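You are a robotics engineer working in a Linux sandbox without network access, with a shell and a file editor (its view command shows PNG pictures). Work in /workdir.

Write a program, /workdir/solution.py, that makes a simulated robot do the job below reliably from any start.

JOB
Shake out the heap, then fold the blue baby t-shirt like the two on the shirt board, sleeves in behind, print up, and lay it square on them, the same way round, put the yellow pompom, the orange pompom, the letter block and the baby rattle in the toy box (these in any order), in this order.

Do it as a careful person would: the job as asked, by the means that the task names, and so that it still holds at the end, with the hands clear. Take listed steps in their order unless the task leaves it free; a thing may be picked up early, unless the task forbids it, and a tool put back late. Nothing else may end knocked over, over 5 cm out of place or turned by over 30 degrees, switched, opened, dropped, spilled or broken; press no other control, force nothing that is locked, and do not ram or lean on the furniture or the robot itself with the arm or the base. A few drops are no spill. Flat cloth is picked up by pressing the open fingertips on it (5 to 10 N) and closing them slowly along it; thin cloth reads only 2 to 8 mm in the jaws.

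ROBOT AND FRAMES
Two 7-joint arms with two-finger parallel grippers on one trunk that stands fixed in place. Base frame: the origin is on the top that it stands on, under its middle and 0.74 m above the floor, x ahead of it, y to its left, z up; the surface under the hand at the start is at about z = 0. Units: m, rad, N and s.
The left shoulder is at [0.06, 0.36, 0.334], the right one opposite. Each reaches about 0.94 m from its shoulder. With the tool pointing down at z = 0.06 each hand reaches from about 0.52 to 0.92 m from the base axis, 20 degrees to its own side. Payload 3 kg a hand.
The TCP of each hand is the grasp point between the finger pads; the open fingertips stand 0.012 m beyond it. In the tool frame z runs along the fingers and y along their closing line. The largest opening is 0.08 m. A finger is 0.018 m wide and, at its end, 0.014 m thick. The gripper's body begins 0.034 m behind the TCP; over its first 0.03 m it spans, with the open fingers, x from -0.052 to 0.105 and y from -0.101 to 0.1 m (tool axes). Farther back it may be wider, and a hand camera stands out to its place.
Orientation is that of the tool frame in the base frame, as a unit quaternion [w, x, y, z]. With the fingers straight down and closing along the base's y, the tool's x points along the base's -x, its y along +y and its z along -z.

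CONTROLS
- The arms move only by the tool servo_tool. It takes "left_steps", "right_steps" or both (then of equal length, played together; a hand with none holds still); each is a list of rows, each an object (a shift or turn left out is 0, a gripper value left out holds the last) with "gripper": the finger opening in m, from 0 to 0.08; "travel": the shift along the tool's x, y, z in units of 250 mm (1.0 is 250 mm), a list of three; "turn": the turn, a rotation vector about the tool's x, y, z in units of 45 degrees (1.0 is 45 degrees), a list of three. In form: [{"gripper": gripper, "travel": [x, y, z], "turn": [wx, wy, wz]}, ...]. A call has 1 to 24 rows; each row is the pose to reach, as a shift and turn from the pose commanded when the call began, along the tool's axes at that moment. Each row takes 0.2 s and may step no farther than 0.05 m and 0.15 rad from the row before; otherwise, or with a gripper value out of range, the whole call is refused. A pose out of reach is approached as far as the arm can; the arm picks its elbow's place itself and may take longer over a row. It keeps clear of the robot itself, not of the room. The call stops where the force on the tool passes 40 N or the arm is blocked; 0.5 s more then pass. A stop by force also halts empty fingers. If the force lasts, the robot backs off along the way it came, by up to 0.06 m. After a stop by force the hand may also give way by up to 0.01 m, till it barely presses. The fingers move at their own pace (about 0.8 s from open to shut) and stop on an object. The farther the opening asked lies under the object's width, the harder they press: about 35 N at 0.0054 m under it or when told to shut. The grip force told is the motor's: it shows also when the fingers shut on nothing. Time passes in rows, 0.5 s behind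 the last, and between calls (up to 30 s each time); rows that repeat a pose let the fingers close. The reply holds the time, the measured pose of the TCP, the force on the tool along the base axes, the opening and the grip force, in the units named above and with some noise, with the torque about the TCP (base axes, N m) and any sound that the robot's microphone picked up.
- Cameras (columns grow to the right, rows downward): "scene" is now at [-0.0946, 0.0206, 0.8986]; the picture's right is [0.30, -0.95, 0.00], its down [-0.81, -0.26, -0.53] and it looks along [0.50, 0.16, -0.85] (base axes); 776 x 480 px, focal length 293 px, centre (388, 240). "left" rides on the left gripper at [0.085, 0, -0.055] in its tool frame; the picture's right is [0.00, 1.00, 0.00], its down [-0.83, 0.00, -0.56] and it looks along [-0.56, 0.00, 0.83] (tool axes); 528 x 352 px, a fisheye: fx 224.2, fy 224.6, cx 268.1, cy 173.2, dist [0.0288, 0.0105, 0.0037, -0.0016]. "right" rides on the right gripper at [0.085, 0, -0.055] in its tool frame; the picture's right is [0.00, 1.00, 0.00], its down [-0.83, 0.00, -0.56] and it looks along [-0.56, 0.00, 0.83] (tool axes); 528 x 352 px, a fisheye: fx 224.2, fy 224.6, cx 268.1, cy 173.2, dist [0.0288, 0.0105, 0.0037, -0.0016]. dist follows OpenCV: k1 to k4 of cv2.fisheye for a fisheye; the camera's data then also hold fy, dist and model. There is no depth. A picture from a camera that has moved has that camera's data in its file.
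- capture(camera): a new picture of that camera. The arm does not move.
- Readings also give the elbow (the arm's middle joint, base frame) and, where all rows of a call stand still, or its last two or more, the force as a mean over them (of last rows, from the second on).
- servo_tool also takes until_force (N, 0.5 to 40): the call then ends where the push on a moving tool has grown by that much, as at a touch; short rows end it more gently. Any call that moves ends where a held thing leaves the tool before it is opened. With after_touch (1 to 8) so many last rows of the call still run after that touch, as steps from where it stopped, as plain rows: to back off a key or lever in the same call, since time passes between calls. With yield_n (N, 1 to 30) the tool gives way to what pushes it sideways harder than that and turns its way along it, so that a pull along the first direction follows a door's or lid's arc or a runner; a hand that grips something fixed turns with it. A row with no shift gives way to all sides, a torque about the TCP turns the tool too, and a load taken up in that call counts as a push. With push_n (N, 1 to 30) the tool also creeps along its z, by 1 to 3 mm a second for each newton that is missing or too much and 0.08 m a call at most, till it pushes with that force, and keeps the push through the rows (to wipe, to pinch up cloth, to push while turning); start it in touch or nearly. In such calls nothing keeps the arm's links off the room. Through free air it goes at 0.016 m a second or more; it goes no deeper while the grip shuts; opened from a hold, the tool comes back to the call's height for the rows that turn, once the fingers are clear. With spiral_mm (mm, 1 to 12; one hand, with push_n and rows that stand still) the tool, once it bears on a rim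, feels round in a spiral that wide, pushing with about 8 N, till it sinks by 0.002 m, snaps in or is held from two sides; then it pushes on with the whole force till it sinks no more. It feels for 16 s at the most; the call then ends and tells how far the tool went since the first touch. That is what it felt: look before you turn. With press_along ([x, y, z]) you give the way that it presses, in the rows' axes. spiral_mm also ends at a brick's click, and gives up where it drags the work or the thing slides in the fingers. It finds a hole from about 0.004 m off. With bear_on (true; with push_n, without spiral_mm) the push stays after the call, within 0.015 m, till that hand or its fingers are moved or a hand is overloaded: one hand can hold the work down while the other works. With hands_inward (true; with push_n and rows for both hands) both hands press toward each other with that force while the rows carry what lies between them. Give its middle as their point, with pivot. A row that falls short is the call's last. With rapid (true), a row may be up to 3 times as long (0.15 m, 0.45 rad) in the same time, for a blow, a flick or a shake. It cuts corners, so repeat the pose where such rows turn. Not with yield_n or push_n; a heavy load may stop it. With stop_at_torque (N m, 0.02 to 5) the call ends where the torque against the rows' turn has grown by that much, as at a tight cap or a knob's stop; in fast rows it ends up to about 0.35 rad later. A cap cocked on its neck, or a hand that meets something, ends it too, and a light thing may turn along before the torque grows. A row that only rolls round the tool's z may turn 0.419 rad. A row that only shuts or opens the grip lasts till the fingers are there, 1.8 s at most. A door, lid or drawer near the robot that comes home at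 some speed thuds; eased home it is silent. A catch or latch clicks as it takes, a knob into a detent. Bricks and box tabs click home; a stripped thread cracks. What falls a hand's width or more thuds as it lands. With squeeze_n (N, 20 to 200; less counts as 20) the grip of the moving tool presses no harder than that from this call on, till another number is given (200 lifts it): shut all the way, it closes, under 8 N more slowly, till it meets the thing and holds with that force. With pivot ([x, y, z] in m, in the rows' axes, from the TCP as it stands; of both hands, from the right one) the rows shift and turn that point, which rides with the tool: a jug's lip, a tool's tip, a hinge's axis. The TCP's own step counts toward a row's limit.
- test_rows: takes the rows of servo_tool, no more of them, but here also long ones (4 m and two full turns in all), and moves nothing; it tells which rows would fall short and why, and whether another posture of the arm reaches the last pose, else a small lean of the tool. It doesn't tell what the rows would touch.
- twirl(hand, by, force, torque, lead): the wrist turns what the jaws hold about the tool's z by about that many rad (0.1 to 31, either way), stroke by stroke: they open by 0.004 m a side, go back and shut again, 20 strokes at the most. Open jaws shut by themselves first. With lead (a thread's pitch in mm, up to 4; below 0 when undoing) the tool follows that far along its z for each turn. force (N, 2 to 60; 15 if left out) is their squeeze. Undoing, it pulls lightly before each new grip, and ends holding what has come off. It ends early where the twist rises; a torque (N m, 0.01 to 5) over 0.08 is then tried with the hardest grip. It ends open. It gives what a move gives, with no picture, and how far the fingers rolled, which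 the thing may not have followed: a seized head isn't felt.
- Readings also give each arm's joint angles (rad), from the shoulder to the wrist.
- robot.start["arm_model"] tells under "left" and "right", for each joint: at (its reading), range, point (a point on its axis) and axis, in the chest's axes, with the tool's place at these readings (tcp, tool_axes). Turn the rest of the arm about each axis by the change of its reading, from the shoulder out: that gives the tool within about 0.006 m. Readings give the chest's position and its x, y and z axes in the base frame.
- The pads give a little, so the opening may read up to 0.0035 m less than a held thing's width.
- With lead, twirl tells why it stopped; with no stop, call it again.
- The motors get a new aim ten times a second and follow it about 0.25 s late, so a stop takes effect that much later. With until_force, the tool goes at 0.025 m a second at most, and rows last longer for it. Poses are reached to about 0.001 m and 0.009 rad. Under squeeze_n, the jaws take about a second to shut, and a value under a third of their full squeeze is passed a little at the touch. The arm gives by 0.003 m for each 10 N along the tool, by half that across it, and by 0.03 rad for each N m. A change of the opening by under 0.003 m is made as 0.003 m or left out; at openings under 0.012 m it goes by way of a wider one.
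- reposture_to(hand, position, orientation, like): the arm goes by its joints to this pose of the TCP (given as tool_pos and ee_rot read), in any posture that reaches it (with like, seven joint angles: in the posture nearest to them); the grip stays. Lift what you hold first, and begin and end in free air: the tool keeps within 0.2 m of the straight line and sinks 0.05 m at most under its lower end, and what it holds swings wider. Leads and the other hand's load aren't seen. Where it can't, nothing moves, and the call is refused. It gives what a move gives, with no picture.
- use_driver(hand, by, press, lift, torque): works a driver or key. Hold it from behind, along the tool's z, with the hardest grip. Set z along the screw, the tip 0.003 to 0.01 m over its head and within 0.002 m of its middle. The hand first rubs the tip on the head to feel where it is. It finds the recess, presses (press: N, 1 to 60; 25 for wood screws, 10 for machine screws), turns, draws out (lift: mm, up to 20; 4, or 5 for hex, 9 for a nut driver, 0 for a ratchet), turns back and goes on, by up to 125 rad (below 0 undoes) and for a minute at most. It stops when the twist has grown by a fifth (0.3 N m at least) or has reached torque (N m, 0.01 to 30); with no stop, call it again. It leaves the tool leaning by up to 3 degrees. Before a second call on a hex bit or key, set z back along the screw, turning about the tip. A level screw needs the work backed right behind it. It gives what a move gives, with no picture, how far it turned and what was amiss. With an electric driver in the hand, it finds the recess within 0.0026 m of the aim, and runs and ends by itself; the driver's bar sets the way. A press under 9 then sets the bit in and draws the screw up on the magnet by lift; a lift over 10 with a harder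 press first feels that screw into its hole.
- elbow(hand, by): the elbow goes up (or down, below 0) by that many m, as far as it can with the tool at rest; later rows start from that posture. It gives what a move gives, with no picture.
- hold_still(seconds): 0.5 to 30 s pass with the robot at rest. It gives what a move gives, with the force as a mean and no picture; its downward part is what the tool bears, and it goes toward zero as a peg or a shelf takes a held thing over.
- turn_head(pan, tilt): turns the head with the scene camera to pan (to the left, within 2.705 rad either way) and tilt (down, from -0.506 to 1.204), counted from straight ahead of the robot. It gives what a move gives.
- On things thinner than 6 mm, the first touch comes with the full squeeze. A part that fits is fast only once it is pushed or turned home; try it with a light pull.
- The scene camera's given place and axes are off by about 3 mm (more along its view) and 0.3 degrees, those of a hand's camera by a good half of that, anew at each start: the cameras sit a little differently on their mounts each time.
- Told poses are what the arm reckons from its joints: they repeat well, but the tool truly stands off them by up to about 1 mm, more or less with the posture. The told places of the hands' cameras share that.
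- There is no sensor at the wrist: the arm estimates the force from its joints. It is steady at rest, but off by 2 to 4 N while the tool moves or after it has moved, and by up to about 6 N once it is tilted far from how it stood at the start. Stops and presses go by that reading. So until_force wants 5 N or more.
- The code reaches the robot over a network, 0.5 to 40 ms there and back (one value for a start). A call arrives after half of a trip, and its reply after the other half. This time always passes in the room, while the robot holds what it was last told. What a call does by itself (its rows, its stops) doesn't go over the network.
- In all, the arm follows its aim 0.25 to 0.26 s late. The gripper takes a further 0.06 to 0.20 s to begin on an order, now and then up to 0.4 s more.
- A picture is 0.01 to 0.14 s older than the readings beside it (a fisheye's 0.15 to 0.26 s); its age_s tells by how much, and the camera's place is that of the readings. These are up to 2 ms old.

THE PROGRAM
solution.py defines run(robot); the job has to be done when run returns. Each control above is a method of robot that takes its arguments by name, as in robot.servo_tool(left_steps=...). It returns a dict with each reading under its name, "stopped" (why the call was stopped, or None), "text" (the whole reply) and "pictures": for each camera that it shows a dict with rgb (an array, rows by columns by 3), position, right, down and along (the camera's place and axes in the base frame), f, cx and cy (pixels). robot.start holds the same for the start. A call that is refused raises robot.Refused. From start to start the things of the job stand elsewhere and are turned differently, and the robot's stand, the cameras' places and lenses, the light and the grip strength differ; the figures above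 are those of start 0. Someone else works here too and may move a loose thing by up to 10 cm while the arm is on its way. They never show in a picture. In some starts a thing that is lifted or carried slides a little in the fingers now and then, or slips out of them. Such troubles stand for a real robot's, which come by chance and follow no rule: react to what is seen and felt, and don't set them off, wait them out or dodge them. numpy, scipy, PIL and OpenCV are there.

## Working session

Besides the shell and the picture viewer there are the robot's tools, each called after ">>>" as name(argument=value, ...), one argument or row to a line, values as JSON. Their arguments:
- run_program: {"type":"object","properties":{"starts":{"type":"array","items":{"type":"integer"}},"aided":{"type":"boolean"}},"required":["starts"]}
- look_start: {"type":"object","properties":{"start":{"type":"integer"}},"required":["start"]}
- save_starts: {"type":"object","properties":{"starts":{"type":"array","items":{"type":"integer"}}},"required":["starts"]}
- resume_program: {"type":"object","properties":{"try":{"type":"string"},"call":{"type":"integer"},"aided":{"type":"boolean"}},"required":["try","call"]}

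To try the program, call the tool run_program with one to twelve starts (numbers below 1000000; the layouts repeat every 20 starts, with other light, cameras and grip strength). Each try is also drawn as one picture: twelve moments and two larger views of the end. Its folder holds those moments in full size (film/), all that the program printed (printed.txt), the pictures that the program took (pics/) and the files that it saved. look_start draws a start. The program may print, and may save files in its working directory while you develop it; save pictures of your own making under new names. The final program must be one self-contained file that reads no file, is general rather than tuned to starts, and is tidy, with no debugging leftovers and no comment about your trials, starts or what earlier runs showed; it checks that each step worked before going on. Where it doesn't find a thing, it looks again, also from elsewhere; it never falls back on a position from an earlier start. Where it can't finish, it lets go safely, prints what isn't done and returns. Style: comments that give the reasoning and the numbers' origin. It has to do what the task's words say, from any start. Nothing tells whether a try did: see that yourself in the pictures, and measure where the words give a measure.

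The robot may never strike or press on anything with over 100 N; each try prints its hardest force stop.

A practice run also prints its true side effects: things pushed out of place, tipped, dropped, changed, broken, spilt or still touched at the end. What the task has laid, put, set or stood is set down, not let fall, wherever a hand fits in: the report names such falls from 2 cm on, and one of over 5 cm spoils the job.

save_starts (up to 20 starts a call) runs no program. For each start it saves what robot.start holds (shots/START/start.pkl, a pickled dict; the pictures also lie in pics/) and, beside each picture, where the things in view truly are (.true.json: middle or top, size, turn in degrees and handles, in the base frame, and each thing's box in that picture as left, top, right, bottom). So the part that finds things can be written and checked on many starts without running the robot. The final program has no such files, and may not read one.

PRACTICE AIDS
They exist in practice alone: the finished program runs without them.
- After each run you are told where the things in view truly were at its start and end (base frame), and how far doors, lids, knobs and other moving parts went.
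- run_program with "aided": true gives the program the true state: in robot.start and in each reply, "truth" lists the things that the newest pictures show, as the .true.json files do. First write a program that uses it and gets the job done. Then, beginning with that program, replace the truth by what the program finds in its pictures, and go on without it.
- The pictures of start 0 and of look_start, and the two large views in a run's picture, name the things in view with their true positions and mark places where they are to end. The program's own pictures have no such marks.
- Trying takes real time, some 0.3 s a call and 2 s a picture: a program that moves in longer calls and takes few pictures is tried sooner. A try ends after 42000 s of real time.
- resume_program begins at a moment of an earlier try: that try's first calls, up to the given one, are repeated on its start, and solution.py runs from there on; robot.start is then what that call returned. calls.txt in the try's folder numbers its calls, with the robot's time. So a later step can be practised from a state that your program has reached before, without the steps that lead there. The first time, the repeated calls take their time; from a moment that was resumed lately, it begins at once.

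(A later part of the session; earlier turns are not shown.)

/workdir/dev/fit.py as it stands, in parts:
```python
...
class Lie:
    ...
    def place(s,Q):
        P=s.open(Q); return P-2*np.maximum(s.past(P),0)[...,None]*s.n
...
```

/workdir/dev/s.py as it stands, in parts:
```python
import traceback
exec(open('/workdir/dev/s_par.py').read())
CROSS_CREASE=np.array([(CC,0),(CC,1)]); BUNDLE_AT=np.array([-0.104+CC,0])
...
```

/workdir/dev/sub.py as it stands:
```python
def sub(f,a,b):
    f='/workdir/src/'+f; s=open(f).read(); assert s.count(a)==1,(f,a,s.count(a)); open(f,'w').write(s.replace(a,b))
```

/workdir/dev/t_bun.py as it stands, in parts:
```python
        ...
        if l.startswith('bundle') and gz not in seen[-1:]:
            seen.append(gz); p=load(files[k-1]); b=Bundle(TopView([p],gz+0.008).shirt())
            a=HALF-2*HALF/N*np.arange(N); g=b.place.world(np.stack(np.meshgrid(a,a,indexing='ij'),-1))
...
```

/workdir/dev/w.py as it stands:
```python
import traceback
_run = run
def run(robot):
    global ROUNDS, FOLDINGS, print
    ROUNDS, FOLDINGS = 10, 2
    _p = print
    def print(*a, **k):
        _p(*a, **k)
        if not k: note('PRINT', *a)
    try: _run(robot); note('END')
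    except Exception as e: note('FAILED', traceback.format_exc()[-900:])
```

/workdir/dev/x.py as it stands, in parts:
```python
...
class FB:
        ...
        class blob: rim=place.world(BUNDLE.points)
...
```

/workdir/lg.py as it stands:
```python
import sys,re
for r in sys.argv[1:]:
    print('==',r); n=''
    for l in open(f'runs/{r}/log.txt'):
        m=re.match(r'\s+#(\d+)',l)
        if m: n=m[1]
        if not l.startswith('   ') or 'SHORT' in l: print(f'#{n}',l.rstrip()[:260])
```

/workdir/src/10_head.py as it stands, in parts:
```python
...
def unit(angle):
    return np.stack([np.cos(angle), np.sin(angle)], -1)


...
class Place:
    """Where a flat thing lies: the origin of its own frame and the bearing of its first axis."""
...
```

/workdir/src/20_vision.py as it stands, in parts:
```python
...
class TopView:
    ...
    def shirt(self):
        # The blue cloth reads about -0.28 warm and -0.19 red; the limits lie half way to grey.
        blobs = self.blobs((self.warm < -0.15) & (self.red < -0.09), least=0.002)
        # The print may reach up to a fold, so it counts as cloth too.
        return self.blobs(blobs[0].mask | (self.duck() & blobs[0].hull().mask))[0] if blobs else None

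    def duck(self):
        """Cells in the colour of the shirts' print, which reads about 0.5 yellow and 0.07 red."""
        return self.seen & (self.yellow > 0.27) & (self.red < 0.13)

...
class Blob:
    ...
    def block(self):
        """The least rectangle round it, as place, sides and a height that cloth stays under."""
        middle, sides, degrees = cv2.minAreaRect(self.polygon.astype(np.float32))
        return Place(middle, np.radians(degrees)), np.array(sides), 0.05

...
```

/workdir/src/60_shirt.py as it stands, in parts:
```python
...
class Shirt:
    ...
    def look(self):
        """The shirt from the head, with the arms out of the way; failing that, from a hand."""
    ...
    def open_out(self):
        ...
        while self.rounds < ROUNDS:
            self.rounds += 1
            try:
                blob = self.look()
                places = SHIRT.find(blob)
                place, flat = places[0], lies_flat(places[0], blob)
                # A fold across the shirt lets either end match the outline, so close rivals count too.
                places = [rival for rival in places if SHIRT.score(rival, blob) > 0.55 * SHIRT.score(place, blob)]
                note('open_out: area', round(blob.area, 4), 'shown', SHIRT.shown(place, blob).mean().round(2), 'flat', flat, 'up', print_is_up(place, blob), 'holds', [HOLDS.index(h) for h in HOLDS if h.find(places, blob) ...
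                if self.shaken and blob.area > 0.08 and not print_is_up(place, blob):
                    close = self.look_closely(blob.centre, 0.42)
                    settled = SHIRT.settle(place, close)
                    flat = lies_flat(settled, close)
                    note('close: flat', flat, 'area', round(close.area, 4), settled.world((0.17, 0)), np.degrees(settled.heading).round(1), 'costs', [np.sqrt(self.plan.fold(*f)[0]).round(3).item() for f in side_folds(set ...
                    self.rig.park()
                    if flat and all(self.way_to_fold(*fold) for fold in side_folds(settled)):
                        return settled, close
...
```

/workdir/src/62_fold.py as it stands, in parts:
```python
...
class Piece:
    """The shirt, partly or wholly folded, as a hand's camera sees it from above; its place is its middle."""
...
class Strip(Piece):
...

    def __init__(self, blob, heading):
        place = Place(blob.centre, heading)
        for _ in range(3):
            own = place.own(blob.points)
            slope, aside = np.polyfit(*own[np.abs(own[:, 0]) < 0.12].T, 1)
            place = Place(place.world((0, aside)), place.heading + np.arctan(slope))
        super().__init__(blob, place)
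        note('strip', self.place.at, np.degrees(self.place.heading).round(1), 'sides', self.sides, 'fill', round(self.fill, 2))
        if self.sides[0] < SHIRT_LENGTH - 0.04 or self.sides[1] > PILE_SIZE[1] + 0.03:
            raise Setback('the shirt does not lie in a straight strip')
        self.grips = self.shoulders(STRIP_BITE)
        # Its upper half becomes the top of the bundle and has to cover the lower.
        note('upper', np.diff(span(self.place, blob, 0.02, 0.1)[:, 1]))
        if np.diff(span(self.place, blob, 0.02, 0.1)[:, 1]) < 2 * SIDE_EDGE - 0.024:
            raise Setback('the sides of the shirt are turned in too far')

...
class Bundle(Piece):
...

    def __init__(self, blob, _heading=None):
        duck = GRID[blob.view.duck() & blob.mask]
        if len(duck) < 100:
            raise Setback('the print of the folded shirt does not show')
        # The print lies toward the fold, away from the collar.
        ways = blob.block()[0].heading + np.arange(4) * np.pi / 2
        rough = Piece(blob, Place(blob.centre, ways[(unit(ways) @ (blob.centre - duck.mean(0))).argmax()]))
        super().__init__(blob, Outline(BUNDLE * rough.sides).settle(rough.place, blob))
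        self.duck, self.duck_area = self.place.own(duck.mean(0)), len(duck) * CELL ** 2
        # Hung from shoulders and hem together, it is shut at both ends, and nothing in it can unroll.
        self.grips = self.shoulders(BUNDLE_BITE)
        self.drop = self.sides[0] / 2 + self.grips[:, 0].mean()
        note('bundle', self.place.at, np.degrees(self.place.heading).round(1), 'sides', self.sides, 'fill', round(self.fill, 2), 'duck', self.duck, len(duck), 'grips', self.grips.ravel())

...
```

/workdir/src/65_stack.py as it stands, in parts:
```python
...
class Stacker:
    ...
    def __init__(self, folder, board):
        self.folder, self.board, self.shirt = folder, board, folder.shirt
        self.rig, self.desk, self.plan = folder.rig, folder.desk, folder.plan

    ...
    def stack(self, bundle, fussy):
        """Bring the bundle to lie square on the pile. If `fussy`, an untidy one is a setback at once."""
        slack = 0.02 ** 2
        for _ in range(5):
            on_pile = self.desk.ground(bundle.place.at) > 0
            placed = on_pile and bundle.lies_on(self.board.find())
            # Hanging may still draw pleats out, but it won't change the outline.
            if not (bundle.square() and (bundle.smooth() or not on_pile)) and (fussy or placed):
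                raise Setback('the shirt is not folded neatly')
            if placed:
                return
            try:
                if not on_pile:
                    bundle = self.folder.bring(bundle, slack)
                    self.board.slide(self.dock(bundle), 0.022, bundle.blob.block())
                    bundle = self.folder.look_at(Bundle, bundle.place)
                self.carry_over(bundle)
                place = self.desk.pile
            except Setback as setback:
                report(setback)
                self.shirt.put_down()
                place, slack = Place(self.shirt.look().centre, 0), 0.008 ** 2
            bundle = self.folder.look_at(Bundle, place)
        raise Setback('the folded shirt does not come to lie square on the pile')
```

View /workdir/pics/a.png

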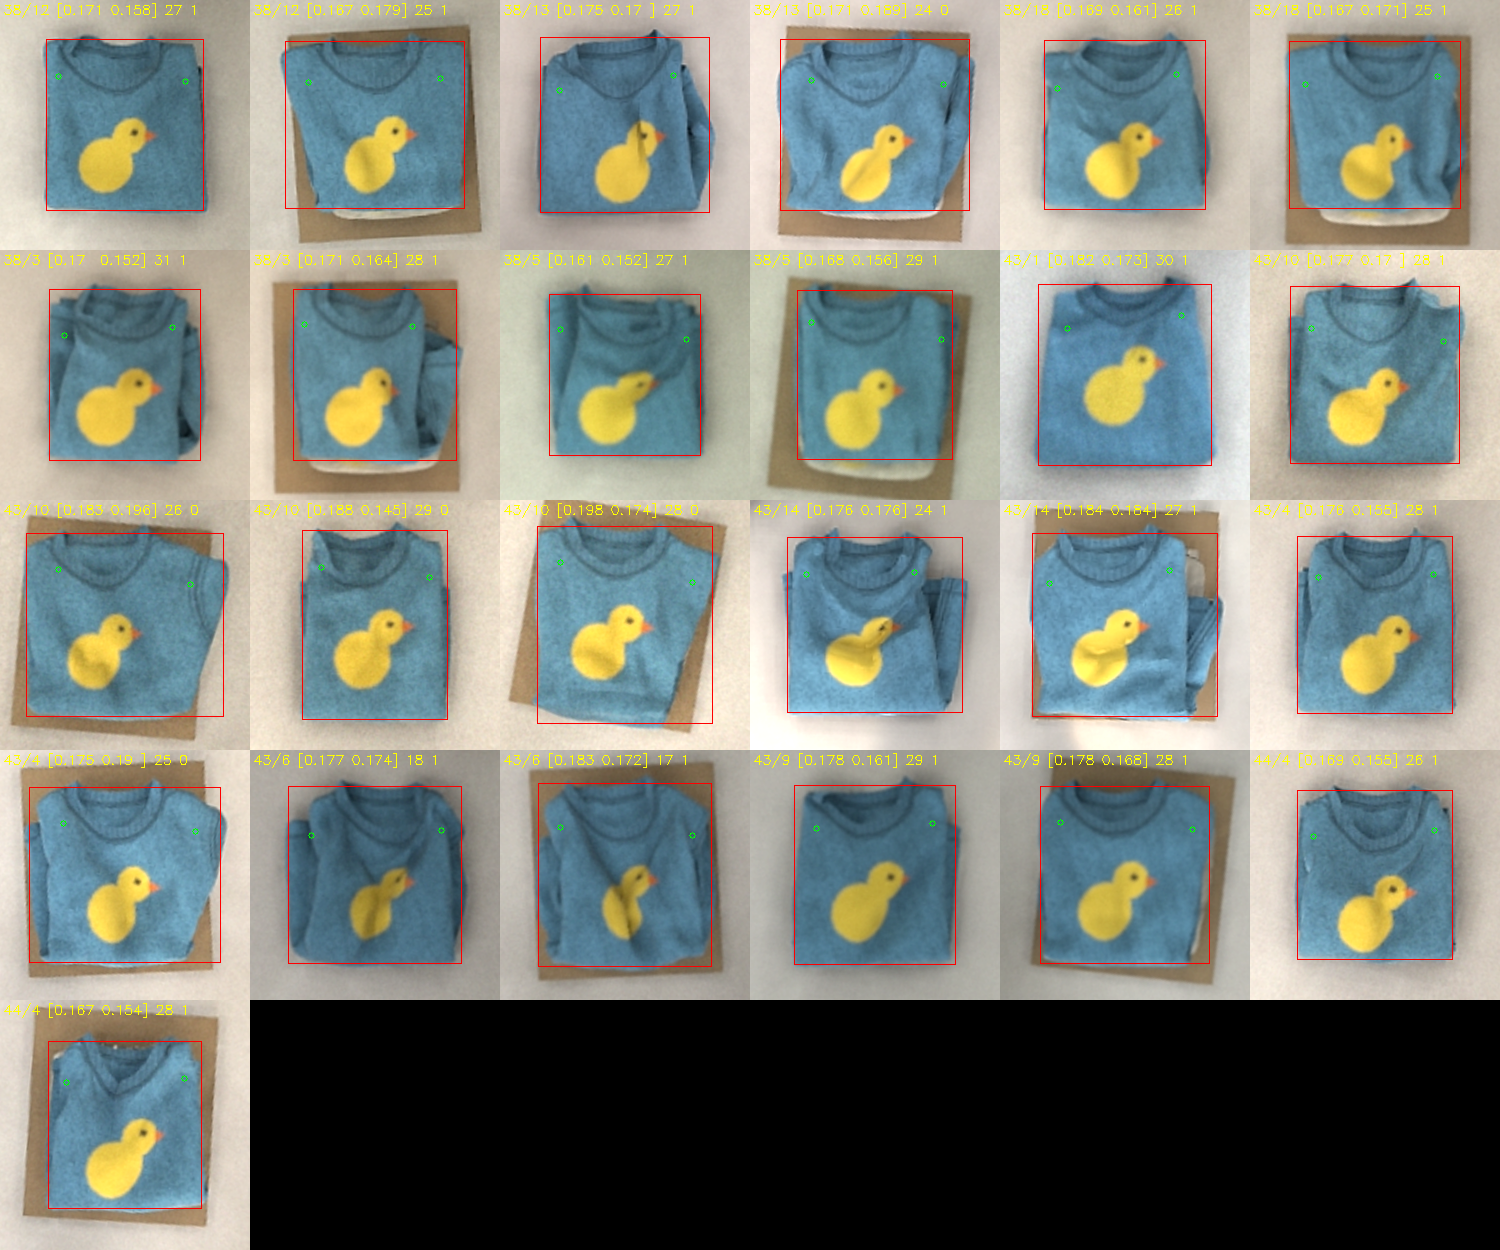

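```bash
cd /workdir; python3 - <<'E'
import sys; sys.path.insert(0,'/workdir/dev')
from sub import sub
f='62_fold.py'
sub(f,"def __init__(self, blob, _heading=None):","def __init__(self, blob, heading):")
sub(f,"""        # The print lies toward the fold, away from the collar.
        ways = blob.block()[0].heading + np.arange(4) * np.pi / 2
        rough = Piece(blob, Place(blob.centre, ways[(unit(ways) @ (blob.centre - duck.mean(0))).argmax()]))
""","""        # The print lies some 0.035 toward the fold, away from the collar; in doubt the expected heading decides.
        ways, collar = blob.block()[0].heading + np.arange(4) * np.pi / 2, blob.centre - duck.mean(0) + 0.012 * unit(heading)
        rough = Piece(blob, Place(blob.centre, ways[(unit(ways) @ collar).argmax()]))
""")
f='65_stack.py'
sub(f,"Place(self.shirt.look().centre, 0), 0.008 ** 2","Place(self.shirt.look().centre, bundle.place.heading), 0.008 ** 2")
E
sed -i 's/Bundle(TopView(\[p\],gz+0.008).shirt())/Bundle(TopView([p],gz+0.008).shirt(),0)/' dev/t_bun.py
python3 dev/t_mock.py 0 2>&1 | tail -3 | cut -c1-200; sed -i 's/ROUNDS, FOLDINGS = 10, 2/ROUNDS, FOLDINGS = 10, 3/' dev/w.py; ./build.sh w; rm -rf bak/src_045; cp -r src bak/src_045
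```

```text
dock cost 0.021
hop to [ 0.39 -0.45] 0.0 leans [0.32, 0.24, 0.32, 0.24] costs [0.013 0.013]
OK hop 27.3 s
2051 solution.py
```

>>> run_program(
  starts=[0,2,7,11,15,16,17,19],
  aided=true,
)

```text
start 0: the program ran to its end; ended at 695 s after 418 calls; force stops 0; side effects: none; picture: runs/045_start0/film.png
truly, at the start (base frame, m): blue baby t-shirt middle [0.462, -0.074, 0.03], its own corners (two of the hem, then the upper outer ends) [[0.477, -0.103, 0.001], [0.414, -0.128, 0.002], [0.385, -0.109, 0.001], [0.524, -0.022, 0.001]], the middle of its top edge [0.426, -0.087, 0.034], 22% lying open; pompom middle [0.229, 0.216, 0.028], turned 178.0 degrees; toy box top [0.472, 0.168, 0.01], turned -92.0 degrees; pompom middle [0.245, 0.13, 0.028], turned -92.0 degrees; letter block middle [0.339, 0.235, 0.024], turned -84.0 degrees; baby rattle middle [0.335, 0.131, 0.021], turned -98.0 degrees; light switch rocker middle [0.786, 0.4, 0.453], turned to 7.0 degrees (shut -7.0, open 7.0); toy box middle [0.472, 0.168, 0.031], turned -92.0 degrees; toy board middle [0.382, 0.171, 0.003], turned -92.0 degrees; sewing tub middle [0.678, 0.201, 0.035], turned -90.0 degrees
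truly, at the end (base frame, m): blue baby t-shirt middle [0.48, -0.255, 0.004], its own corners (two of the hem, then the upper outer ends) [[0.595, -0.065, 0.004], [0.683, -0.298, 0.008], [0.462, -0.413, 0.001], [0.353, -0.14, 0.001]], the middle of its top edge [0.336, -0.315, 0.002], 94% lying open; pompom middle [0.511, 0.195, 0.032], turned 85.0 degrees; toy box top [0.472, 0.169, 0.01], turned -92.0 degrees; pompom middle [0.423, 0.196, 0.032], turned 176.0 degrees; letter block middle [0.467, 0.224, 0.028], turned -2.0 degrees; baby rattle middle [0.47, 0.128, 0.025], turned 177.0 degrees; folded baby t-shirt middle [0.446, -0.548, 0.036], turned -89.0 degrees; folded baby t-shirt middle [0.452, -0.547, 0.016], turned -90.0 degrees; shirt board middle [0.45, -0.545, 0.003], turned -89.0 degrees; toy board middle [0.382, 0.171, 0.003], turned -92.0 degrees; toy box middle [0.472, 0.169, 0.031], turned -92.0 degrees; light switch rocker middle [0.786, 0.4, 0.453], turned to 7.0 degrees (shut -7.0, open 7.0); sewing tub middle [0.678, 0.201, 0.035], turned -90.0 degrees
truly, parts that move: light switch rocker turns from -7 (shut) to 7 (open) degrees: 7 at the start, 7 to 7 on the way, 7 at the end
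Not done with the shirt: the shirt could not be laid out flat.

start 2: the program ran to its end; ended at 1004 s after 586 calls; force stops 1, the hardest at 60 N; side effects: pile board was pushed out of place; pressed on wally- with the arm or base; picture: runs/045_start2/film.png
truly, at the start (base frame, m): blue baby t-shirt middle [0.416, 0.024, 0.034], its own corners (two of the hem, then the upper outer ends) [[0.455, -0.024, 0.002], [0.44, 0.005, 0.002], [0.467, 0.103, 0.006], [0.326, -0.014, 0.001]], the middle of its top edge [0.373, 0.103, 0.007], 23% lying open; pompom middle [0.204, 0.305, 0.028], turned -90.0 degrees; toy box top [0.429, 0.255, 0.01], turned -90.0 degrees; pompom middle [0.204, 0.21, 0.028], turned -90.0 degrees; letter block middle [0.294, 0.317, 0.024], turned -82.0 degrees; baby rattle middle [0.278, 0.227, 0.021], turned 83.0 degrees; sewing tub middle [0.629, 0.28, 0.035], turned -90.0 degrees; toy board middle [0.339, 0.255, 0.003], turned -90.0 degrees; toy box middle [0.429, 0.255, 0.031], turned -90.0 degrees; light switch rocker middle [0.735, 0.5, 0.453], turned to 7.0 degrees (shut -7.0, open 7.0)
truly, at the end (base frame, m): blue baby t-shirt middle [0.492, -0.114, 0.009], its own corners (two of the hem, then the upper outer ends) [[0.406, 0.037, 0.002], [0.352, -0.072, 0.004], [0.488, -0.233, 0.006], [0.412, -0.169, 0.001]], the middle of its top edge [0.614, -0.212, 0.001], 56% lying open; pompom middle [0.466, 0.282, 0.032], turned 137.0 degrees; toy box top [0.429, 0.256, 0.01], turned -90.0 degrees; pompom middle [0.386, 0.282, 0.032], turned 179.0 degrees; letter block middle [0.426, 0.31, 0.028], turned -90.0 degrees; baby rattle middle [0.432, 0.215, 0.025], turned -1.0 degrees; toy box middle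 [0.429, 0.256, 0.031], turned -90.0 degrees; toy board middle [0.339, 0.255, 0.003], turned -90.0 degrees; folded baby t-shirt middle [0.451, -0.336, 0.036], turned -103.0 degrees; folded baby t-shirt middle [0.456, -0.346, 0.016], turned -104.0 degrees; shirt board middle [0.455, -0.338, 0.003], turned -104.0 degrees; sewing tub middle [0.629, 0.28, 0.035], turned -90.0 degrees; light switch rocker middle [0.735, 0.5, 0.453], turned to 7.0 degrees (shut -7.0, open 7.0)
truly, parts that move: light switch rocker turns from -7 (shut) to 7 (open) degrees: 7 at the start, 7 to 7 on the way, 7 at the end
Not done with the shirt: the shirt could not be laid out flat.
Not done with putting the shirt board back: the shirt board does not go where it is pushed.

start 7: the program ran to its end; ended at 568 s after 332 calls; force stops 0; side effects: none; picture: runs/045_start7/film.png
truly, at the start (base frame, m): blue baby t-shirt middle [0.442, -0.083, 0.034], its own corners (two of the hem, then the upper outer ends) [[0.403, -0.036, 0.002], [0.418, -0.065, 0.002], [0.391, -0.162, 0.006], [0.533, -0.045, 0.001]], the middle of its top edge [0.485, -0.163, 0.007], 23% lying open; pompom middle [0.222, 0.211, 0.028], turned 117.0 degrees; toy box top [0.465, 0.165, 0.01], turned -89.0 degrees; pompom middle [0.25, 0.101, 0.028], turned -31.0 degrees; letter block middle [0.328, 0.225, 0.024], turned -81.0 degrees; baby rattle middle [0.327, 0.104, 0.021], turned -112.0 degrees; light switch rocker middle [0.785, 0.4, 0.453], turned to 7.0 degrees (shut -7.0, open 7.0); sewing tub middle [0.676, 0.156, 0.035], turned -90.0 degrees; toy box middle [0.465, 0.165, 0.031], turned -89.0 degrees; toy board middle [0.375, 0.164, 0.003], turned -89.0 degrees; door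 lever middle [0.822, 0.762, 0.281], turned to -0.0 degrees (shut 0.0, open 40.0)
truly, at the end (base frame, m): blue baby t-shirt middle [0.485, -0.472, 0.059], its own corners (two of the hem, then the upper outer ends) [[0.513, -0.394, 0.053], [0.563, -0.483, 0.054], [0.484, -0.467, 0.057], [0.499, -0.482, 0.054]], the middle of its top edge [0.566, -0.427, 0.048], 30% lying open; pompom middle [0.503, 0.19, 0.032], turned 21.0 degrees; toy box top [0.465, 0.166, 0.01], turned -89.0 degrees; pompom middle [0.42, 0.188, 0.032], turned -120.0 degrees; letter block middle [0.458, 0.221, 0.028], turned -90.0 degrees; baby rattle middle [0.468, 0.122, 0.025], turned -180.0 degrees; folded baby t-shirt middle [0.487, -0.469, 0.036], turned -56.0 degrees; folded baby t-shirt middle [0.489, -0.467, 0.016], turned -57.0 degrees; shirt board middle [0.488, -0.464, 0.003], turned -56.0 degrees; toy box middle [0.465, 0.166, 0.031], turned -89.0 degrees; toy board middle [0.375, 0.164, 0.003], turned -89.0 degrees; light switch rocker middle [0.785, 0.4, 0.453], turned to 7.0 degrees (shut -7.0, open 7.0)
truly, parts that move: light switch rocker turns from -7 (shut) to 7 (open) degrees: 7 at the start, 7 to 7 on the way, 7 at the end; door lever turns from 0 (shut) to 40 (open) degrees: -0 at the start, -0 to -0 on the way, -0 at the end

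start 11: the program ran to its end; ended at 975 s after 626 calls; force stops 2, the hardest at 52 N; side effects: none; picture: runs/045_start11/film.png
truly, at the start (base frame, m): blue baby t-shirt middle [0.446, -0.085, 0.03], its own corners (two of the hem, then the upper outer ends) [[0.431, -0.057, 0.001], [0.494, -0.032, 0.002], [0.523, -0.051, 0.001], [0.384, -0.138, 0.001]], the middle of its top edge [0.482, -0.073, 0.034], 22% lying open; pompom middle [0.248, 0.172, 0.028], turned -90.0 degrees; toy box top [0.473, 0.12, 0.01], turned -90.0 degrees; pompom middle [0.248, 0.077, 0.028], turned -90.0 degrees; letter block middle [0.338, 0.183, 0.024], turned -82.0 degrees; baby rattle middle [0.338, 0.079, 0.021], turned -96.0 degrees; light switch rocker middle [0.785, 0.4, 0.453], turned to 7.0 degrees (shut -7.0, open 7.0); sewing tub middle [0.676, 0.172, 0.035], turned -91.0 degrees; toy box middle [0.473, 0.12, 0.031], turned -90.0 degrees; toy board middle [0.383, 0.121, 0.003], turned -90.0 degrees
truly, at the end (base frame, m): blue baby t-shirt middle [0.391, -0.16, 0.02], its own corners (two of the hem, then the upper outer ends) [[0.45, -0.132, 0.001], [0.442, -0.185, 0.002], [0.355, -0.163, 0.045], [0.5, -0.184, 0.032]], the middle of its top edge [0.324, -0.118, 0.017], 27% lying open; pompom middle [0.464, 0.14, 0.032], turned -90.0 degrees; toy box top [0.463, 0.125, 0.01], turned -89.0 degrees; pompom middle [0.413, 0.157, 0.032], turned 180.0 degrees; letter block middle [0.456, 0.184, 0.028], turned 1.0 degrees; baby rattle middle [0.461, 0.091, 0.025], turned 180.0 degrees; folded baby t-shirt middle [0.418, -0.537, 0.036], turned -60.0 degrees; folded baby t-shirt middle [0.421, -0.533, 0.016], turned -62.0 degrees; shirt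 board middle [0.42, -0.533, 0.003], turned -61.0 degrees; toy box middle [0.463, 0.125, 0.031], turned -89.0 degrees; toy board middle [0.383, 0.121, 0.003], turned -90.0 degrees; light switch rocker middle [0.785, 0.4, 0.453], turned to 7.0 degrees (shut -7.0, open 7.0)
truly, parts that move: light switch rocker turns from -7 (shut) to 7 (open) degrees: 7 at the start, 7 to 7 on the way, 7 at the end
Not done with the shirt: the shirt could not be laid out flat.

start 15: the program ran to its end; ended at 862 s after 513 calls; force stops 0; side effects: none; picture: runs/045_start15/film.png
truly, at the start (base frame, m): blue baby t-shirt middle [0.462, 0.026, 0.03], its own corners (two of the hem, then the upper outer ends) [[0.477, -0.003, 0.001], [0.414, -0.028, 0.002], [0.385, -0.009, 0.001], [0.524, 0.079, 0.002]], the middle of its top edge [0.426, 0.013, 0.034], 22% lying open; pompom middle [0.241, 0.29, 0.028], turned -93.0 degrees; toy box top [0.464, 0.23, 0.01], turned -93.0 degrees; pompom middle [0.237, 0.195, 0.028], turned -93.0 degrees; letter block middle [0.332, 0.298, 0.024], turned -85.0 degrees; baby rattle middle [0.327, 0.194, 0.021], turned -99.0 degrees; toy box middle [0.464, 0.23, 0.031], turned -93.0 degrees; light switch rocker middle [0.785, 0.5, 0.453], turned to 7.0 degrees (shut -7.0, open 7.0); sewing tub middle [0.678, 0.235, 0.035], turned -89.0 degrees; toy board middle [0.374, 0.234, 0.003], turned -93.0 degrees
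truly, at the end (base frame, m): blue baby t-shirt middle [0.399, -0.032, 0.018], its own corners (two of the hem, then the upper outer ends) [[0.477, 0.016, 0.002], [0.497, -0.02, 0.002], [0.428, -0.105, 0.001], [0.366, -0.055, 0.001]], the middle of its top edge [0.298, -0.071, 0.013], 38% lying open; pompom middle [0.498, 0.258, 0.032], turned 152.0 degrees; toy box top [0.464, 0.23, 0.01], turned -93.0 degrees; pompom middle [0.419, 0.256, 0.032], turned 172.0 degrees; letter block middle [0.457, 0.287, 0.028], turned -2.0 degrees; baby rattle middle [0.462, 0.188, 0.025], turned 178.0 degrees; folded baby t-shirt middle [0.42, -0.442, 0.036], turned -114.0 degrees; folded baby t-shirt middle [0.424, -0.448, 0.016], turned -115.0 degrees; shirt board middle [0.424, -0.441, 0.003], turned -114.0 degrees; toy box middle [0.464, 0.23, 0.031], turned -93.0 degrees; toy board middle [0.374, 0.234, 0.003], turned -93.0 degrees; sewing tub middle [0.678, 0.235, 0.035], turned -89.0 degrees
truly, parts that move: light switch rocker turns from -7 (shut) to 7 (open) degrees: 7 at the start, 7 to 7 on the way, 7 at the end
Not done with the shirt: the shirt could not be laid out flat.

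start 16: the program ran to its end; ended at 899 s after 544 calls; force stops 0; side effects: none; picture: runs/045_start16/film.png
truly, at the start (base frame, m): blue baby t-shirt middle [0.446, -0.035, 0.03], its own corners (two of the hem, then the upper outer ends) [[0.431, -0.007, 0.001], [0.494, 0.018, 0.002], [0.523, -0.001, 0.001], [0.384, -0.088, 0.002]], the middle of its top edge [0.482, -0.023, 0.034], 22% lying open; pompom middle [0.254, 0.255, 0.028], turned -90.0 degrees; toy box top [0.479, 0.205, 0.01], turned -90.0 degrees; pompom middle [0.254, 0.16, 0.028], turned -90.0 degrees; letter block middle [0.334, 0.256, 0.024], turned -36.0 degrees; baby rattle middle [0.344, 0.163, 0.021], turned -96.0 degrees; toy box middle [0.479, 0.205, 0.031], turned -90.0 degrees; toy board middle [0.389, 0.205, 0.003], turned -90.0 degrees; light switch rocker middle [0.785, 0.45, 0.453], turned to 7.0 degrees (shut -7.0, open 7.0); sewing tub middle [0.679, 0.23, 0.035], turned -90.0 degrees
truly, at the end (base frame, m): blue baby t-shirt middle [0.42, -0.084, 0.017], its own corners (two of the hem, then the upper outer ends) [[0.281, -0.05, 0.016], [0.458, -0.096, 0.04], [0.529, -0.053, 0.003], [0.499, -0.061, 0.034]], the middle of its top edge [0.522, -0.104, 0.002], 29% lying open; pompom middle [0.518, 0.233, 0.032], turned 171.0 degrees; toy box top [0.479, 0.206, 0.01], turned -90.0 degrees; pompom middle [0.43, 0.232, 0.032], turned 180.0 degrees; letter block middle [0.472, 0.262, 0.028], turned 0.0 degrees; baby rattle middle [0.479, 0.165, 0.025], turned 180.0 degrees; folded baby t-shirt middle [0.346, -0.43, 0.036], turned -117.0 degrees; folded baby t-shirt middle [0.35, -0.435, 0.016], turned -118.0 degrees; shirt board middle [0.351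, -0.429, 0.003], turned -118.0 degrees; toy board middle [0.389, 0.205, 0.003], turned -90.0 degrees; toy box middle [0.479, 0.206, 0.031], turned -90.0 degrees; sewing tub middle [0.679, 0.23, 0.035], turned -90.0 degrees; light switch rocker middle [0.785, 0.45, 0.453], turned to 7.0 degrees (shut -7.0, open 7.0)
truly, parts that move: light switch rocker turns from -7 (shut) to 7 (open) degrees: 7 at the start, 7 to 7 on the way, 7 at the end
Not done with the shirt: the shirt could not be laid out flat.

start 17: the program ran to its end; ended at 918 s after 539 calls; force stops 1, the hardest at 52 N; side effects: none; picture: runs/045_start17/film.png
truly, at the start (base frame, m): blue baby t-shirt middle [0.466, -0.026, 0.034], its own corners (two of the hem, then the upper outer ends) [[0.505, -0.074, 0.002], [0.49, -0.045, 0.002], [0.517, 0.053, 0.006], [0.376, -0.064, 0.001]], the middle of its top edge [0.423, 0.053, 0.007], 23% lying open; pompom middle [0.242, 0.197, 0.028], turned -139.0 degrees; toy box top [0.468, 0.163, 0.01], turned -90.0 degrees; pompom middle [0.243, 0.118, 0.028], turned -90.0 degrees; letter block middle [0.332, 0.225, 0.024], turned -82.0 degrees; baby rattle middle [0.333, 0.121, 0.021], turned -96.0 degrees; toy box middle [0.468, 0.163, 0.031], turned -90.0 degrees; sewing tub middle [0.672, 0.233, 0.035], turned -91.0 degrees; toy board middle [0.378, 0.163, 0.003], turned -90.0 degrees; light switch rocker middle [0.785, 0.45, 0.453], turned to 7.0 degrees (shut -7.0, open 7.0)
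truly, at the end (base frame, m): blue baby t-shirt middle [0.49, -0.241, 0.007], its own corners (two of the hem, then the upper outer ends) [[0.393, -0.351, 0.009], [0.295, -0.254, 0.006], [0.451, -0.038, 0.006], [0.651, -0.377, 0.004]], the middle of its top edge [0.621, -0.163, 0.004], 87% lying open; pompom middle [0.509, 0.189, 0.032], turned 134.0 degrees; toy box top [0.468, 0.164, 0.01], turned -90.0 degrees; pompom middle [0.429, 0.184, 0.032], turned -179.0 degrees; letter block middle [0.462, 0.219, 0.028], turned -90.0 degrees; baby rattle middle [0.471, 0.122, 0.025], turned 180.0 degrees; folded baby t-shirt middle [0.43, -0.444, 0.036], turned -101.0 degrees; folded baby t-shirt middle [0.435, -0.452, 0.016], turned -102.0 degrees; shirt board middle [0.435, -0.441, 0.003], turned -102.0 degrees; toy box middle [0.468, 0.164, 0.031], turned -90.0 degrees; toy board middle [0.378, 0.163, 0.003], turned -90.0 degrees; sewing tub middle [0.672, 0.233, 0.035], turned -91.0 degrees; light switch rocker middle [0.785, 0.45, 0.453], turned to 7.0 degrees (shut -7.0, open 7.0)
truly, parts that move: light switch rocker turns from -7 (shut) to 7 (open) degrees: 7 at the start, 7 to 7 on the way, 7 at the end
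Not done with the shirt: the shirt could not be laid out flat.

start 19: the program ran to its end; ended at 945 s after 568 calls; force stops 0; side effects: none; picture: runs/045_start19/film.png
truly, at the start (base frame, m): blue baby t-shirt middle [0.462, -0.074, 0.03], its own corners (two of the hem, then the upper outer ends) [[0.477, -0.103, 0.001], [0.414, -0.128, 0.002], [0.385, -0.109, 0.001], [0.524, -0.022, 0.001]], the middle of its top edge [0.426, -0.087, 0.034], 22% lying open; pompom middle [0.251, 0.239, 0.028], turned -89.0 degrees; toy box top [0.476, 0.191, 0.01], turned -89.0 degrees; pompom middle [0.236, 0.159, 0.028], turned 88.0 degrees; letter block middle [0.341, 0.252, 0.024], turned -81.0 degrees; baby rattle middle [0.342, 0.148, 0.021], turned -95.0 degrees; light switch rocker middle [0.786, 0.4, 0.453], turned to 7.0 degrees (shut -7.0, open 7.0); sewing tub middle [0.679, 0.18, 0.035], turned -90.0 degrees; toy box middle [0.476, 0.191, 0.031], turned -89.0 degrees; toy board middle [0.386, 0.19, 0.003], turned -89.0 degrees
truly, at the end (base frame, m): blue baby t-shirt middle [0.431, -0.5, 0.059], its own corners (two of the hem, then the upper outer ends) [[0.469, -0.429, 0.06], [0.524, -0.511, 0.051], [0.447, -0.494, 0.051], [0.369, -0.453, 0.056]], the middle of its top edge [0.504, -0.447, 0.048], 29% lying open; pompom middle [0.514, 0.217, 0.032], turned -178.0 degrees; toy box top [0.475, 0.192, 0.01], turned -89.0 degrees; pompom middle [0.425, 0.219, 0.032], turned -3.0 degrees; letter block middle [0.465, 0.246, 0.028], turned -90.0 degrees; baby rattle middle [0.474, 0.15, 0.025], turned -180.0 degrees; folded baby t-shirt middle [0.445, -0.501, 0.036], turned -54.0 degrees; folded baby t-shirt middle [0.447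, -0.498, 0.016], turned -55.0 degrees; shirt board middle [0.448, -0.495, 0.003], turned -55.0 degrees; toy box middle [0.475, 0.192, 0.031], turned -89.0 degrees; toy board middle [0.386, 0.19, 0.003], turned -89.0 degrees; light switch rocker middle [0.786, 0.4, 0.453], turned to 7.0 degrees (shut -7.0, open 7.0); sewing tub middle [0.679, 0.18, 0.035], turned -90.0 degrees
truly, parts that move: light switch rocker turns from -7 (shut) to 7 (open) degrees: 7 at the start, 7 to 7 on the way, 7 at the end
```

```bash
cd /workdir; for s in 0 2 7 11; do python3 lg.py 045_start$s | grep -v "SHORT\|push\|board \[\|fold leans\|side .* edges\|upper\|bring costs\|dock cost" | cut -c1-150 | sed 's/open_out: //'; done
```

```text
== 045_start0
#11 slide to [ 0.445 -0.608] 0.0
#28 area 0.0209 shown 0.16 flat False up False holds [] at [ 0.566 -0.141] 111.0
#65 stretch to [ 0.4   -0.232] 330.0 way -174.0 cost 0.05
#75 area 0.0397 shown 0.23 flat False up False holds [1] at [ 0.35  -0.239] 334.0
#75 lay_out 1 to [ 0.5   -0.243] 30.0 cost 0.016 best 0.016 crossing [35. 30.]
#93 area 0.0692 shown 0.44 flat False up True holds [0, 3] at [ 0.459 -0.236] 135.0
#100 lay_out 3 to [ 0.5   -0.213] 130.0 cost 0.054 best 0.054 crossing [24. 20.]
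#117 area 0.0924 shown 0.86 flat True up True holds [0, 1, 2, 3] at [ 0.491 -0.196] 125.0
#128 lay_out 1 to [ 0.5   -0.243] 30.0 cost 0.03 best 0.03 crossing [-55.  30.]
#146 area 0.0893 shown 0.75 flat True up False holds [0, 1, 3] at [ 0.486 -0.248] 31.0
#148 close: flat True area 0.089 [ 0.492 -0.245] 30.3 costs [0.0, 0.003, 0.0, 0.005]
#178 strip [ 0.486 -0.245] 31.2 sides [0.331 0.167] fill 0.92
#195 bundle [ 0.393 -0.298] 211.9 sides [0.172 0.187] fill 0.91 duck [-0.031  0.007] 624 grips [ 0.036  0.074  0.046 -0.058]
#195 SETBACK the shirt is not folded neatly
#201 slide to [ 0.447 -0.608] 0.0
#206 area 0.0296 shown 0.23 flat False up False holds [] at [ 0.3   -0.316] 212.0
#234 SETBACK the shirt is not in view
#241 area 0.0377 shown 0.2 flat False up False holds [1] at [ 0.513 -0.051] 26.0
#241 lay_out 1 to [ 0.42  -0.222] 210.0 cost 0.027 best 0.027 crossing [61. 30.]
#259 area 0.0579 shown 0.28 flat False up True holds [] at [ 0.369 -0.237] 255.0
#279 stretch to [ 0.56  -0.272] 210.0 way -6.0 cost 0.051
#289 area 0.0613 shown 0.45 flat False up False holds [1, 3] at [ 0.588 -0.281] 224.0
#289 lay_out 1 to [ 0.42  -0.222] 210.0 cost 0.02 best 0.02 crossing [44. 30.]
#307 area 0.0806 shown 0.47 flat False up False holds [0, 1, 2] at [ 0.411 -0.23 ] 207.0
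#309 close: flat False area 0.0801 [ 0.413 -0.225] 206.6 costs [0.006, 0.0, 0.0, 0.0]
#311 lay_out 0 to [ 0.48  -0.242] 200.0 cost 0.032 best 0.032 crossing [27. 20.]
#328 PRINT Not done with the shirt: the shirt could not be laid out flat.
#332 slide to [ 0.455 -0.542] 2.0
#418 END
== 045_start2
#11 slide to [ 0.4   -0.518] 0.0
#22 area 0.0244 shown 0.17 flat False up False holds [] at [ 0.484 -0.06 ] 178.0
#59 stretch to [ 0.36  -0.123] 330.0 way -174.0 cost 0.051
#69 area 0.066 shown 0.57 flat False up True holds [1, 3] at [ 0.347 -0.14 ] 41.0
#69 lay_out 1 to [ 0.4   -0.143] 220.0 cost 0.019 best 0.019 crossing [41. 40.]
#87 area 0.0887 shown 0.68 flat True up False holds [0, 1, 3] at [ 0.404 -0.151] 221.0
#89 close: flat True area 0.0881 [ 0.41  -0.155] 220.8 costs [0.0, 0.0, 0.0, 0.0]
#114 SETBACK the cloth is not in the jaws
#126 SETBACK the cloth is not in the jaws
#143 strip [ 0.417 -0.156] 218.5 sides [0.333 0.145] fill 0.96
#161 bundle [ 0.499 -0.092] 35.9 sides [0.173 0.172] fill 0.92 duck [-0.03   0.014] 645 grips [ 0.053  0.051  0.03  -0.067]
#161 slide to [ 0.43 -0.35] 0.0
#177 bundle [ 0.499 -0.092] 35.5 sides [0.173 0.172] fill 0.92 duck [-0.029  0.013] 648 grips [ 0.053  0.052  0.03  -0.068]
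#179 hop to [ 0.429 -0.36 ] -0.0 leans [0.32, 0.24, 0.24, 0.32] costs [0.014 0.014]
#195 bundle [ 0.415 -0.376] 352.8 sides [0.162 0.171] fill 0.84 duck [-0.032  0.034] 613 grips [ 0.048  0.072  0.038 -0.055]
#197 over [ 0.007  0.013 -0.011 -0.008] turn -7.6
#197 SETBACK the shirt is not folded neatly
#220 slide to [ 0.425 -0.518] 0.0
#231 area 0.0287 shown 0.25 flat False up False holds [1] at [ 0.441 -0.1  ] 94.0
#268 stretch to [ 0.5   -0.153] 230.0 way 14.0 cost 0.051
#278 area 0.0476 shown 0.24 flat False up False holds [1] at [ 0.52  -0.156] 237.0
#278 lay_out 1 to [ 0.4   -0.143] 220.0 cost 0.018 best 0.018 crossing [-4. 40.]
#296 area 0.0554 shown 0.28 flat False up False holds [1] at [ 0.325 -0.21 ] 151.0
#309 lay_out 1 to [ 0.4   -0.143] 220.0 cost 0.081 best 0.073 crossing [-99.  40.]
#328 area 0.0551 shown 0.31 flat False up False holds [0, 1] at [ 0.298 -0.171] 344.0
#328 lay_out 0 to [ 0.4   -0.123] 40.0 cost 0.034 best 0.034 crossing [44. 40.]
#347 area 0.0582 shown 0.34 flat False up False holds [0, 1] at [ 0.279 -0.163] 342.0
#347 lay_out 1 to [ 0.46  -0.153] 30.0 cost 0.016 best 0.016 crossing [-18.  30.]
#365 area 0.0571 shown 0.28 flat False up False holds [1] at [ 0.481 -0.06 ] 278.0
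#365 lay_out 1 to [ 0.46  -0.153] 30.0 cost 0.074 best 0.074 crossing [-82.  30.]
#384 area 0.0557 shown 0.28 flat False up False holds [0, 1] at [ 0.556 -0.201] 174.0
#404 stretch to [ 0.46  -0.093] 250.0 way 34.0 cost 0.054
#410 PRINT Not done with the shirt: the shirt could not be laid out flat.
#413 slide to [ 0.391 -0.343] 4.0
#451 SETBACK the hands did not get where they were sent: stopped in row 3 (right hand): the arm was blocked (hand on something outside); the commanded
#461 SETBACK the hands did not get where they were sent: stopped in row 3 (right hand): the arm was blocked (hand on something outside); the commanded
#471 SETBACK the hands did not get where they were sent: stopped in row 3 (right hand): the arm was blocked (hand on something outside); the commanded
#481 SETBACK the hands did not get where they were sent: stopped in row 3 (right hand): the arm was blocked (hand on something outside); the commanded
#491 SETBACK the hands did not get where they were sent: stopped in row 3 (right hand): the arm was blocked (hand on something outside); the commanded
#501 SETBACK the hands did not get where they were sent: stopped in row 3 (right hand): the arm was blocked (hand on something outside); the commanded
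#511 SETBACK the hands did not get where they were sent: stopped in row 3 (right hand): the arm was blocked (hand on something outside); the commanded
#586 END
== 045_start7
#11 slide to [ 0.46  -0.609] 0.0
#28 area 0.0203 shown 0.14 flat False up False holds [] at [ 0.357 -0.026] 177.0
#65 stretch to [ 0.36  -0.244] 340.0 way -164.0 cost 0.051
#75 area 0.0478 shown 0.31 flat False up False holds [0, 1, 2] at [ 0.299 -0.264] 157.0
#75 lay_out 1 to [ 0.5   -0.254] 10.0 cost 0.018 best 0.018 crossing [-37.  10.]
#95 area 0.0719 shown 0.39 flat False up False holds [0, 1, 2, 3] at [ 0.494 -0.214] 15.0
#95 lay_out 0 to [ 0.42  -0.215] 30.0 cost 0.034 best 0.034 crossing [15. 30.]
#116 area 0.0858 shown 0.68 flat True up True holds [0, 1] at [ 0.427 -0.211] 29.0
#116 lay_out 1 to [ 0.42  -0.234] 210.0 cost 0.023 best 0.023 crossing [29. 30.]
#134 area 0.0883 shown 0.67 flat True up False holds [0, 1, 2] at [ 0.422 -0.229] 212.0
#136 close: flat True area 0.0876 [ 0.43 -0.23] 212.1 costs [0.003, 0.0, 0.0, 0.0]
#178 strip [ 0.434 -0.231] 215.2 sides [0.331 0.152] fill 0.95
#195 bundle [ 0.521 -0.171] 33.9 sides [0.17  0.162] fill 0.94 duck [-0.029  0.003] 666 grips [ 0.037  0.06   0.048 -0.065]
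#195 slide cloth to [ 0.46  -0.154] 30.0 goal [ 0.46  -0.154] 30.0
#201 bundle [ 0.459 -0.156] 29.9 sides [0.167 0.164] fill 0.95 duck [-0.025  0.002] 681 grips [ 0.038  0.062  0.047 -0.067]
#201 slide to [ 0.43 -0.41] 0.0
#217 bundle [ 0.459 -0.155] 29.9 sides [0.168 0.164] fill 0.95 duck [-0.025  0.003] 688 grips [ 0.038  0.063  0.046 -0.067]
#220 hop to [ 0.433 -0.418] -0.0 leans [0.32, 0.24, 0.32, 0.24] costs [0.013 0.013]
#236 bundle [ 0.437 -0.421] -2.5 sides [0.177 0.165] fill 0.93 duck [-0.02   0.003] 708 grips [ 0.048  0.061  0.059 -0.047]
#238 over [-0.004  0.005  0.002 -0.002] turn -2.1
#241 slide to [ 0.489 -0.46 ] 36.0
#332 END
== 045_start11
#11 slide to [ 0.409 -0.653] 0.0
#28 area 0.0207 shown 0.13 flat False up False holds [] at [ 0.371 -0.152] 260.0
#65 stretch to [ 0.56  -0.288] 220.0 way 4.0 cost 0.05
#74 area 0.0626 shown 0.54 flat False up False holds [1, 2] at [ 0.565 -0.299] 149.0
#89 lay_out 1 to [ 0.44  -0.268] 200.0 cost 0.018 best 0.018 crossing [-31.  20.]
#106 area 0.0851 shown 0.61 flat False up False holds [0, 1, 3] at [ 0.442 -0.287] 200.0
#108 close: flat False area 0.0863 [ 0.456 -0.285] 200.9 costs [0.003, 0.0, 0.0, 0.0]
#110 lay_out 0 to [ 0.48  -0.258] 200.0 cost 0.032 best 0.032 crossing [20. 20.]
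#130 area 0.0855 shown 0.71 flat True up False holds [0, 1] at [ 0.456 -0.264] 201.0
#132 close: flat True area 0.087 [ 0.469 -0.263] 200.9 costs [0.003, 0.0, 0.0, 0.0]
#162 strip [ 0.472 -0.269] 199.4 sides [0.329 0.156] fill 0.89
#179 bundle [ 0.58  -0.234] 21.6 sides [0.177 0.158] fill 0.94 duck [-0.032  0.02 ] 644 grips [ 0.046  0.067  0.04  -0.058]
#179 SETBACK the shirt is not folded neatly
#186 slide to [ 0.409 -0.653] 0.0
#191 area 0.0261 shown 0.22 flat False up False holds [] at [ 0.669 -0.25 ] 22.0
#241 SETBACK no edge of the shirt can be reached
#247 area 0.0409 shown 0.22 flat False up False holds [] at [ 0.457 -0.218] 357.0
#258 SETBACK the shirt is not in view
#265 area 0.0302 shown 0.23 flat False up False holds [] at [ 0.516 -0.272] 249.0
#302 stretch to [ 0.38  -0.248] 320.0 way 176.0 cost 0.051
#312 area 0.0673 shown 0.59 flat False up True holds [1, 2] at [ 0.363 -0.253] 314.0
#312 lay_out 1 to [ 0.44  -0.268] 200.0 cost 0.03 best 0.03 crossing [-46.  20.]
#331 area 0.0827 shown 0.47 flat False up False holds [0, 1, 2] at [ 0.427 -0.249] 199.0
#333 close: flat False area 0.0853 [ 0.444 -0.247] 197.5 costs [0.003, 0.0, 0.007, 0.007]
#345 lay_out 0 to [ 0.48  -0.258] 200.0 cost 0.032 best 0.032 crossing [19. 20.]
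#362 area 0.0846 shown 0.59 flat True up False holds [0, 1] at [ 0.456 -0.269] 198.0
#364 close: flat True area 0.0876 [ 0.468 -0.268] 199.2 costs [0.003, 0.0, 0.0, 0.0]
#406 strip [ 0.469 -0.272] 199.9 sides [0.327 0.152] fill 0.95
#416 SETBACK the cloth is not in the jaws
#421 strip [ 0.471 -0.271] 200.1 sides [0.323 0.156] fill 0.94
#438 bundle [ 0.569 -0.232] 19.3 sides [0.165 0.163] fill 0.93 duck [-0.03   0.013] 445 grips [ 0.045  0.062  0.042 -0.069]
#438 slide cloth to [ 0.45  -0.158] 0.0 goal [ 0.45  -0.158] 0.0
#444 bundle [ 0.455 -0.158] 360.4 sides [0.174 0.164] fill 0.94 duck [-0.031  0.013] 495 grips [ 0.047  0.053  0.042 -0.065]
#444 slide cloth to [ 0.44  -0.148] 360.0 goal [ 0.44  -0.148] 0.0
#450 bundle [ 0.442 -0.149] 359.6 sides [0.176 0.166] fill 0.93 duck [-0.031  0.013] 505 grips [ 0.048  0.054  0.044 -0.064]
#450 slide to [ 0.39 -0.43] 0.0
#466 bundle [ 0.442 -0.15 ] 359.7 sides [0.176 0.164] fill 0.94 duck [-0.031  0.012] 501 grips [ 0.046  0.055  0.044 -0.064]
#469 hop to [ 0.395 -0.436] -1.0 leans [0.32, 0.24, 0.32, 0.24] costs [0.014 0.014]
#485 bundle [ 0.374 -0.4  ] 26.6 sides [0.157 0.254] fill 0.75 duck [-0.03  -0.011] 696 grips [ 0.032  0.034  0.025 -0.098]
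#487 over [ 0.039 -0.012 -0.01   0.055] turn 29.0
#487 SETBACK the shirt is not folded neatly
#510 slide to [ 0.4   -0.653] -0.0
#524 PRINT Not done with the shirt: the shirt could not be laid out flat.
#527 slide to [ 0.424 -0.529] 28.0
#551 SETBACK the hand stopped short of the baby rattle
#626 END
```

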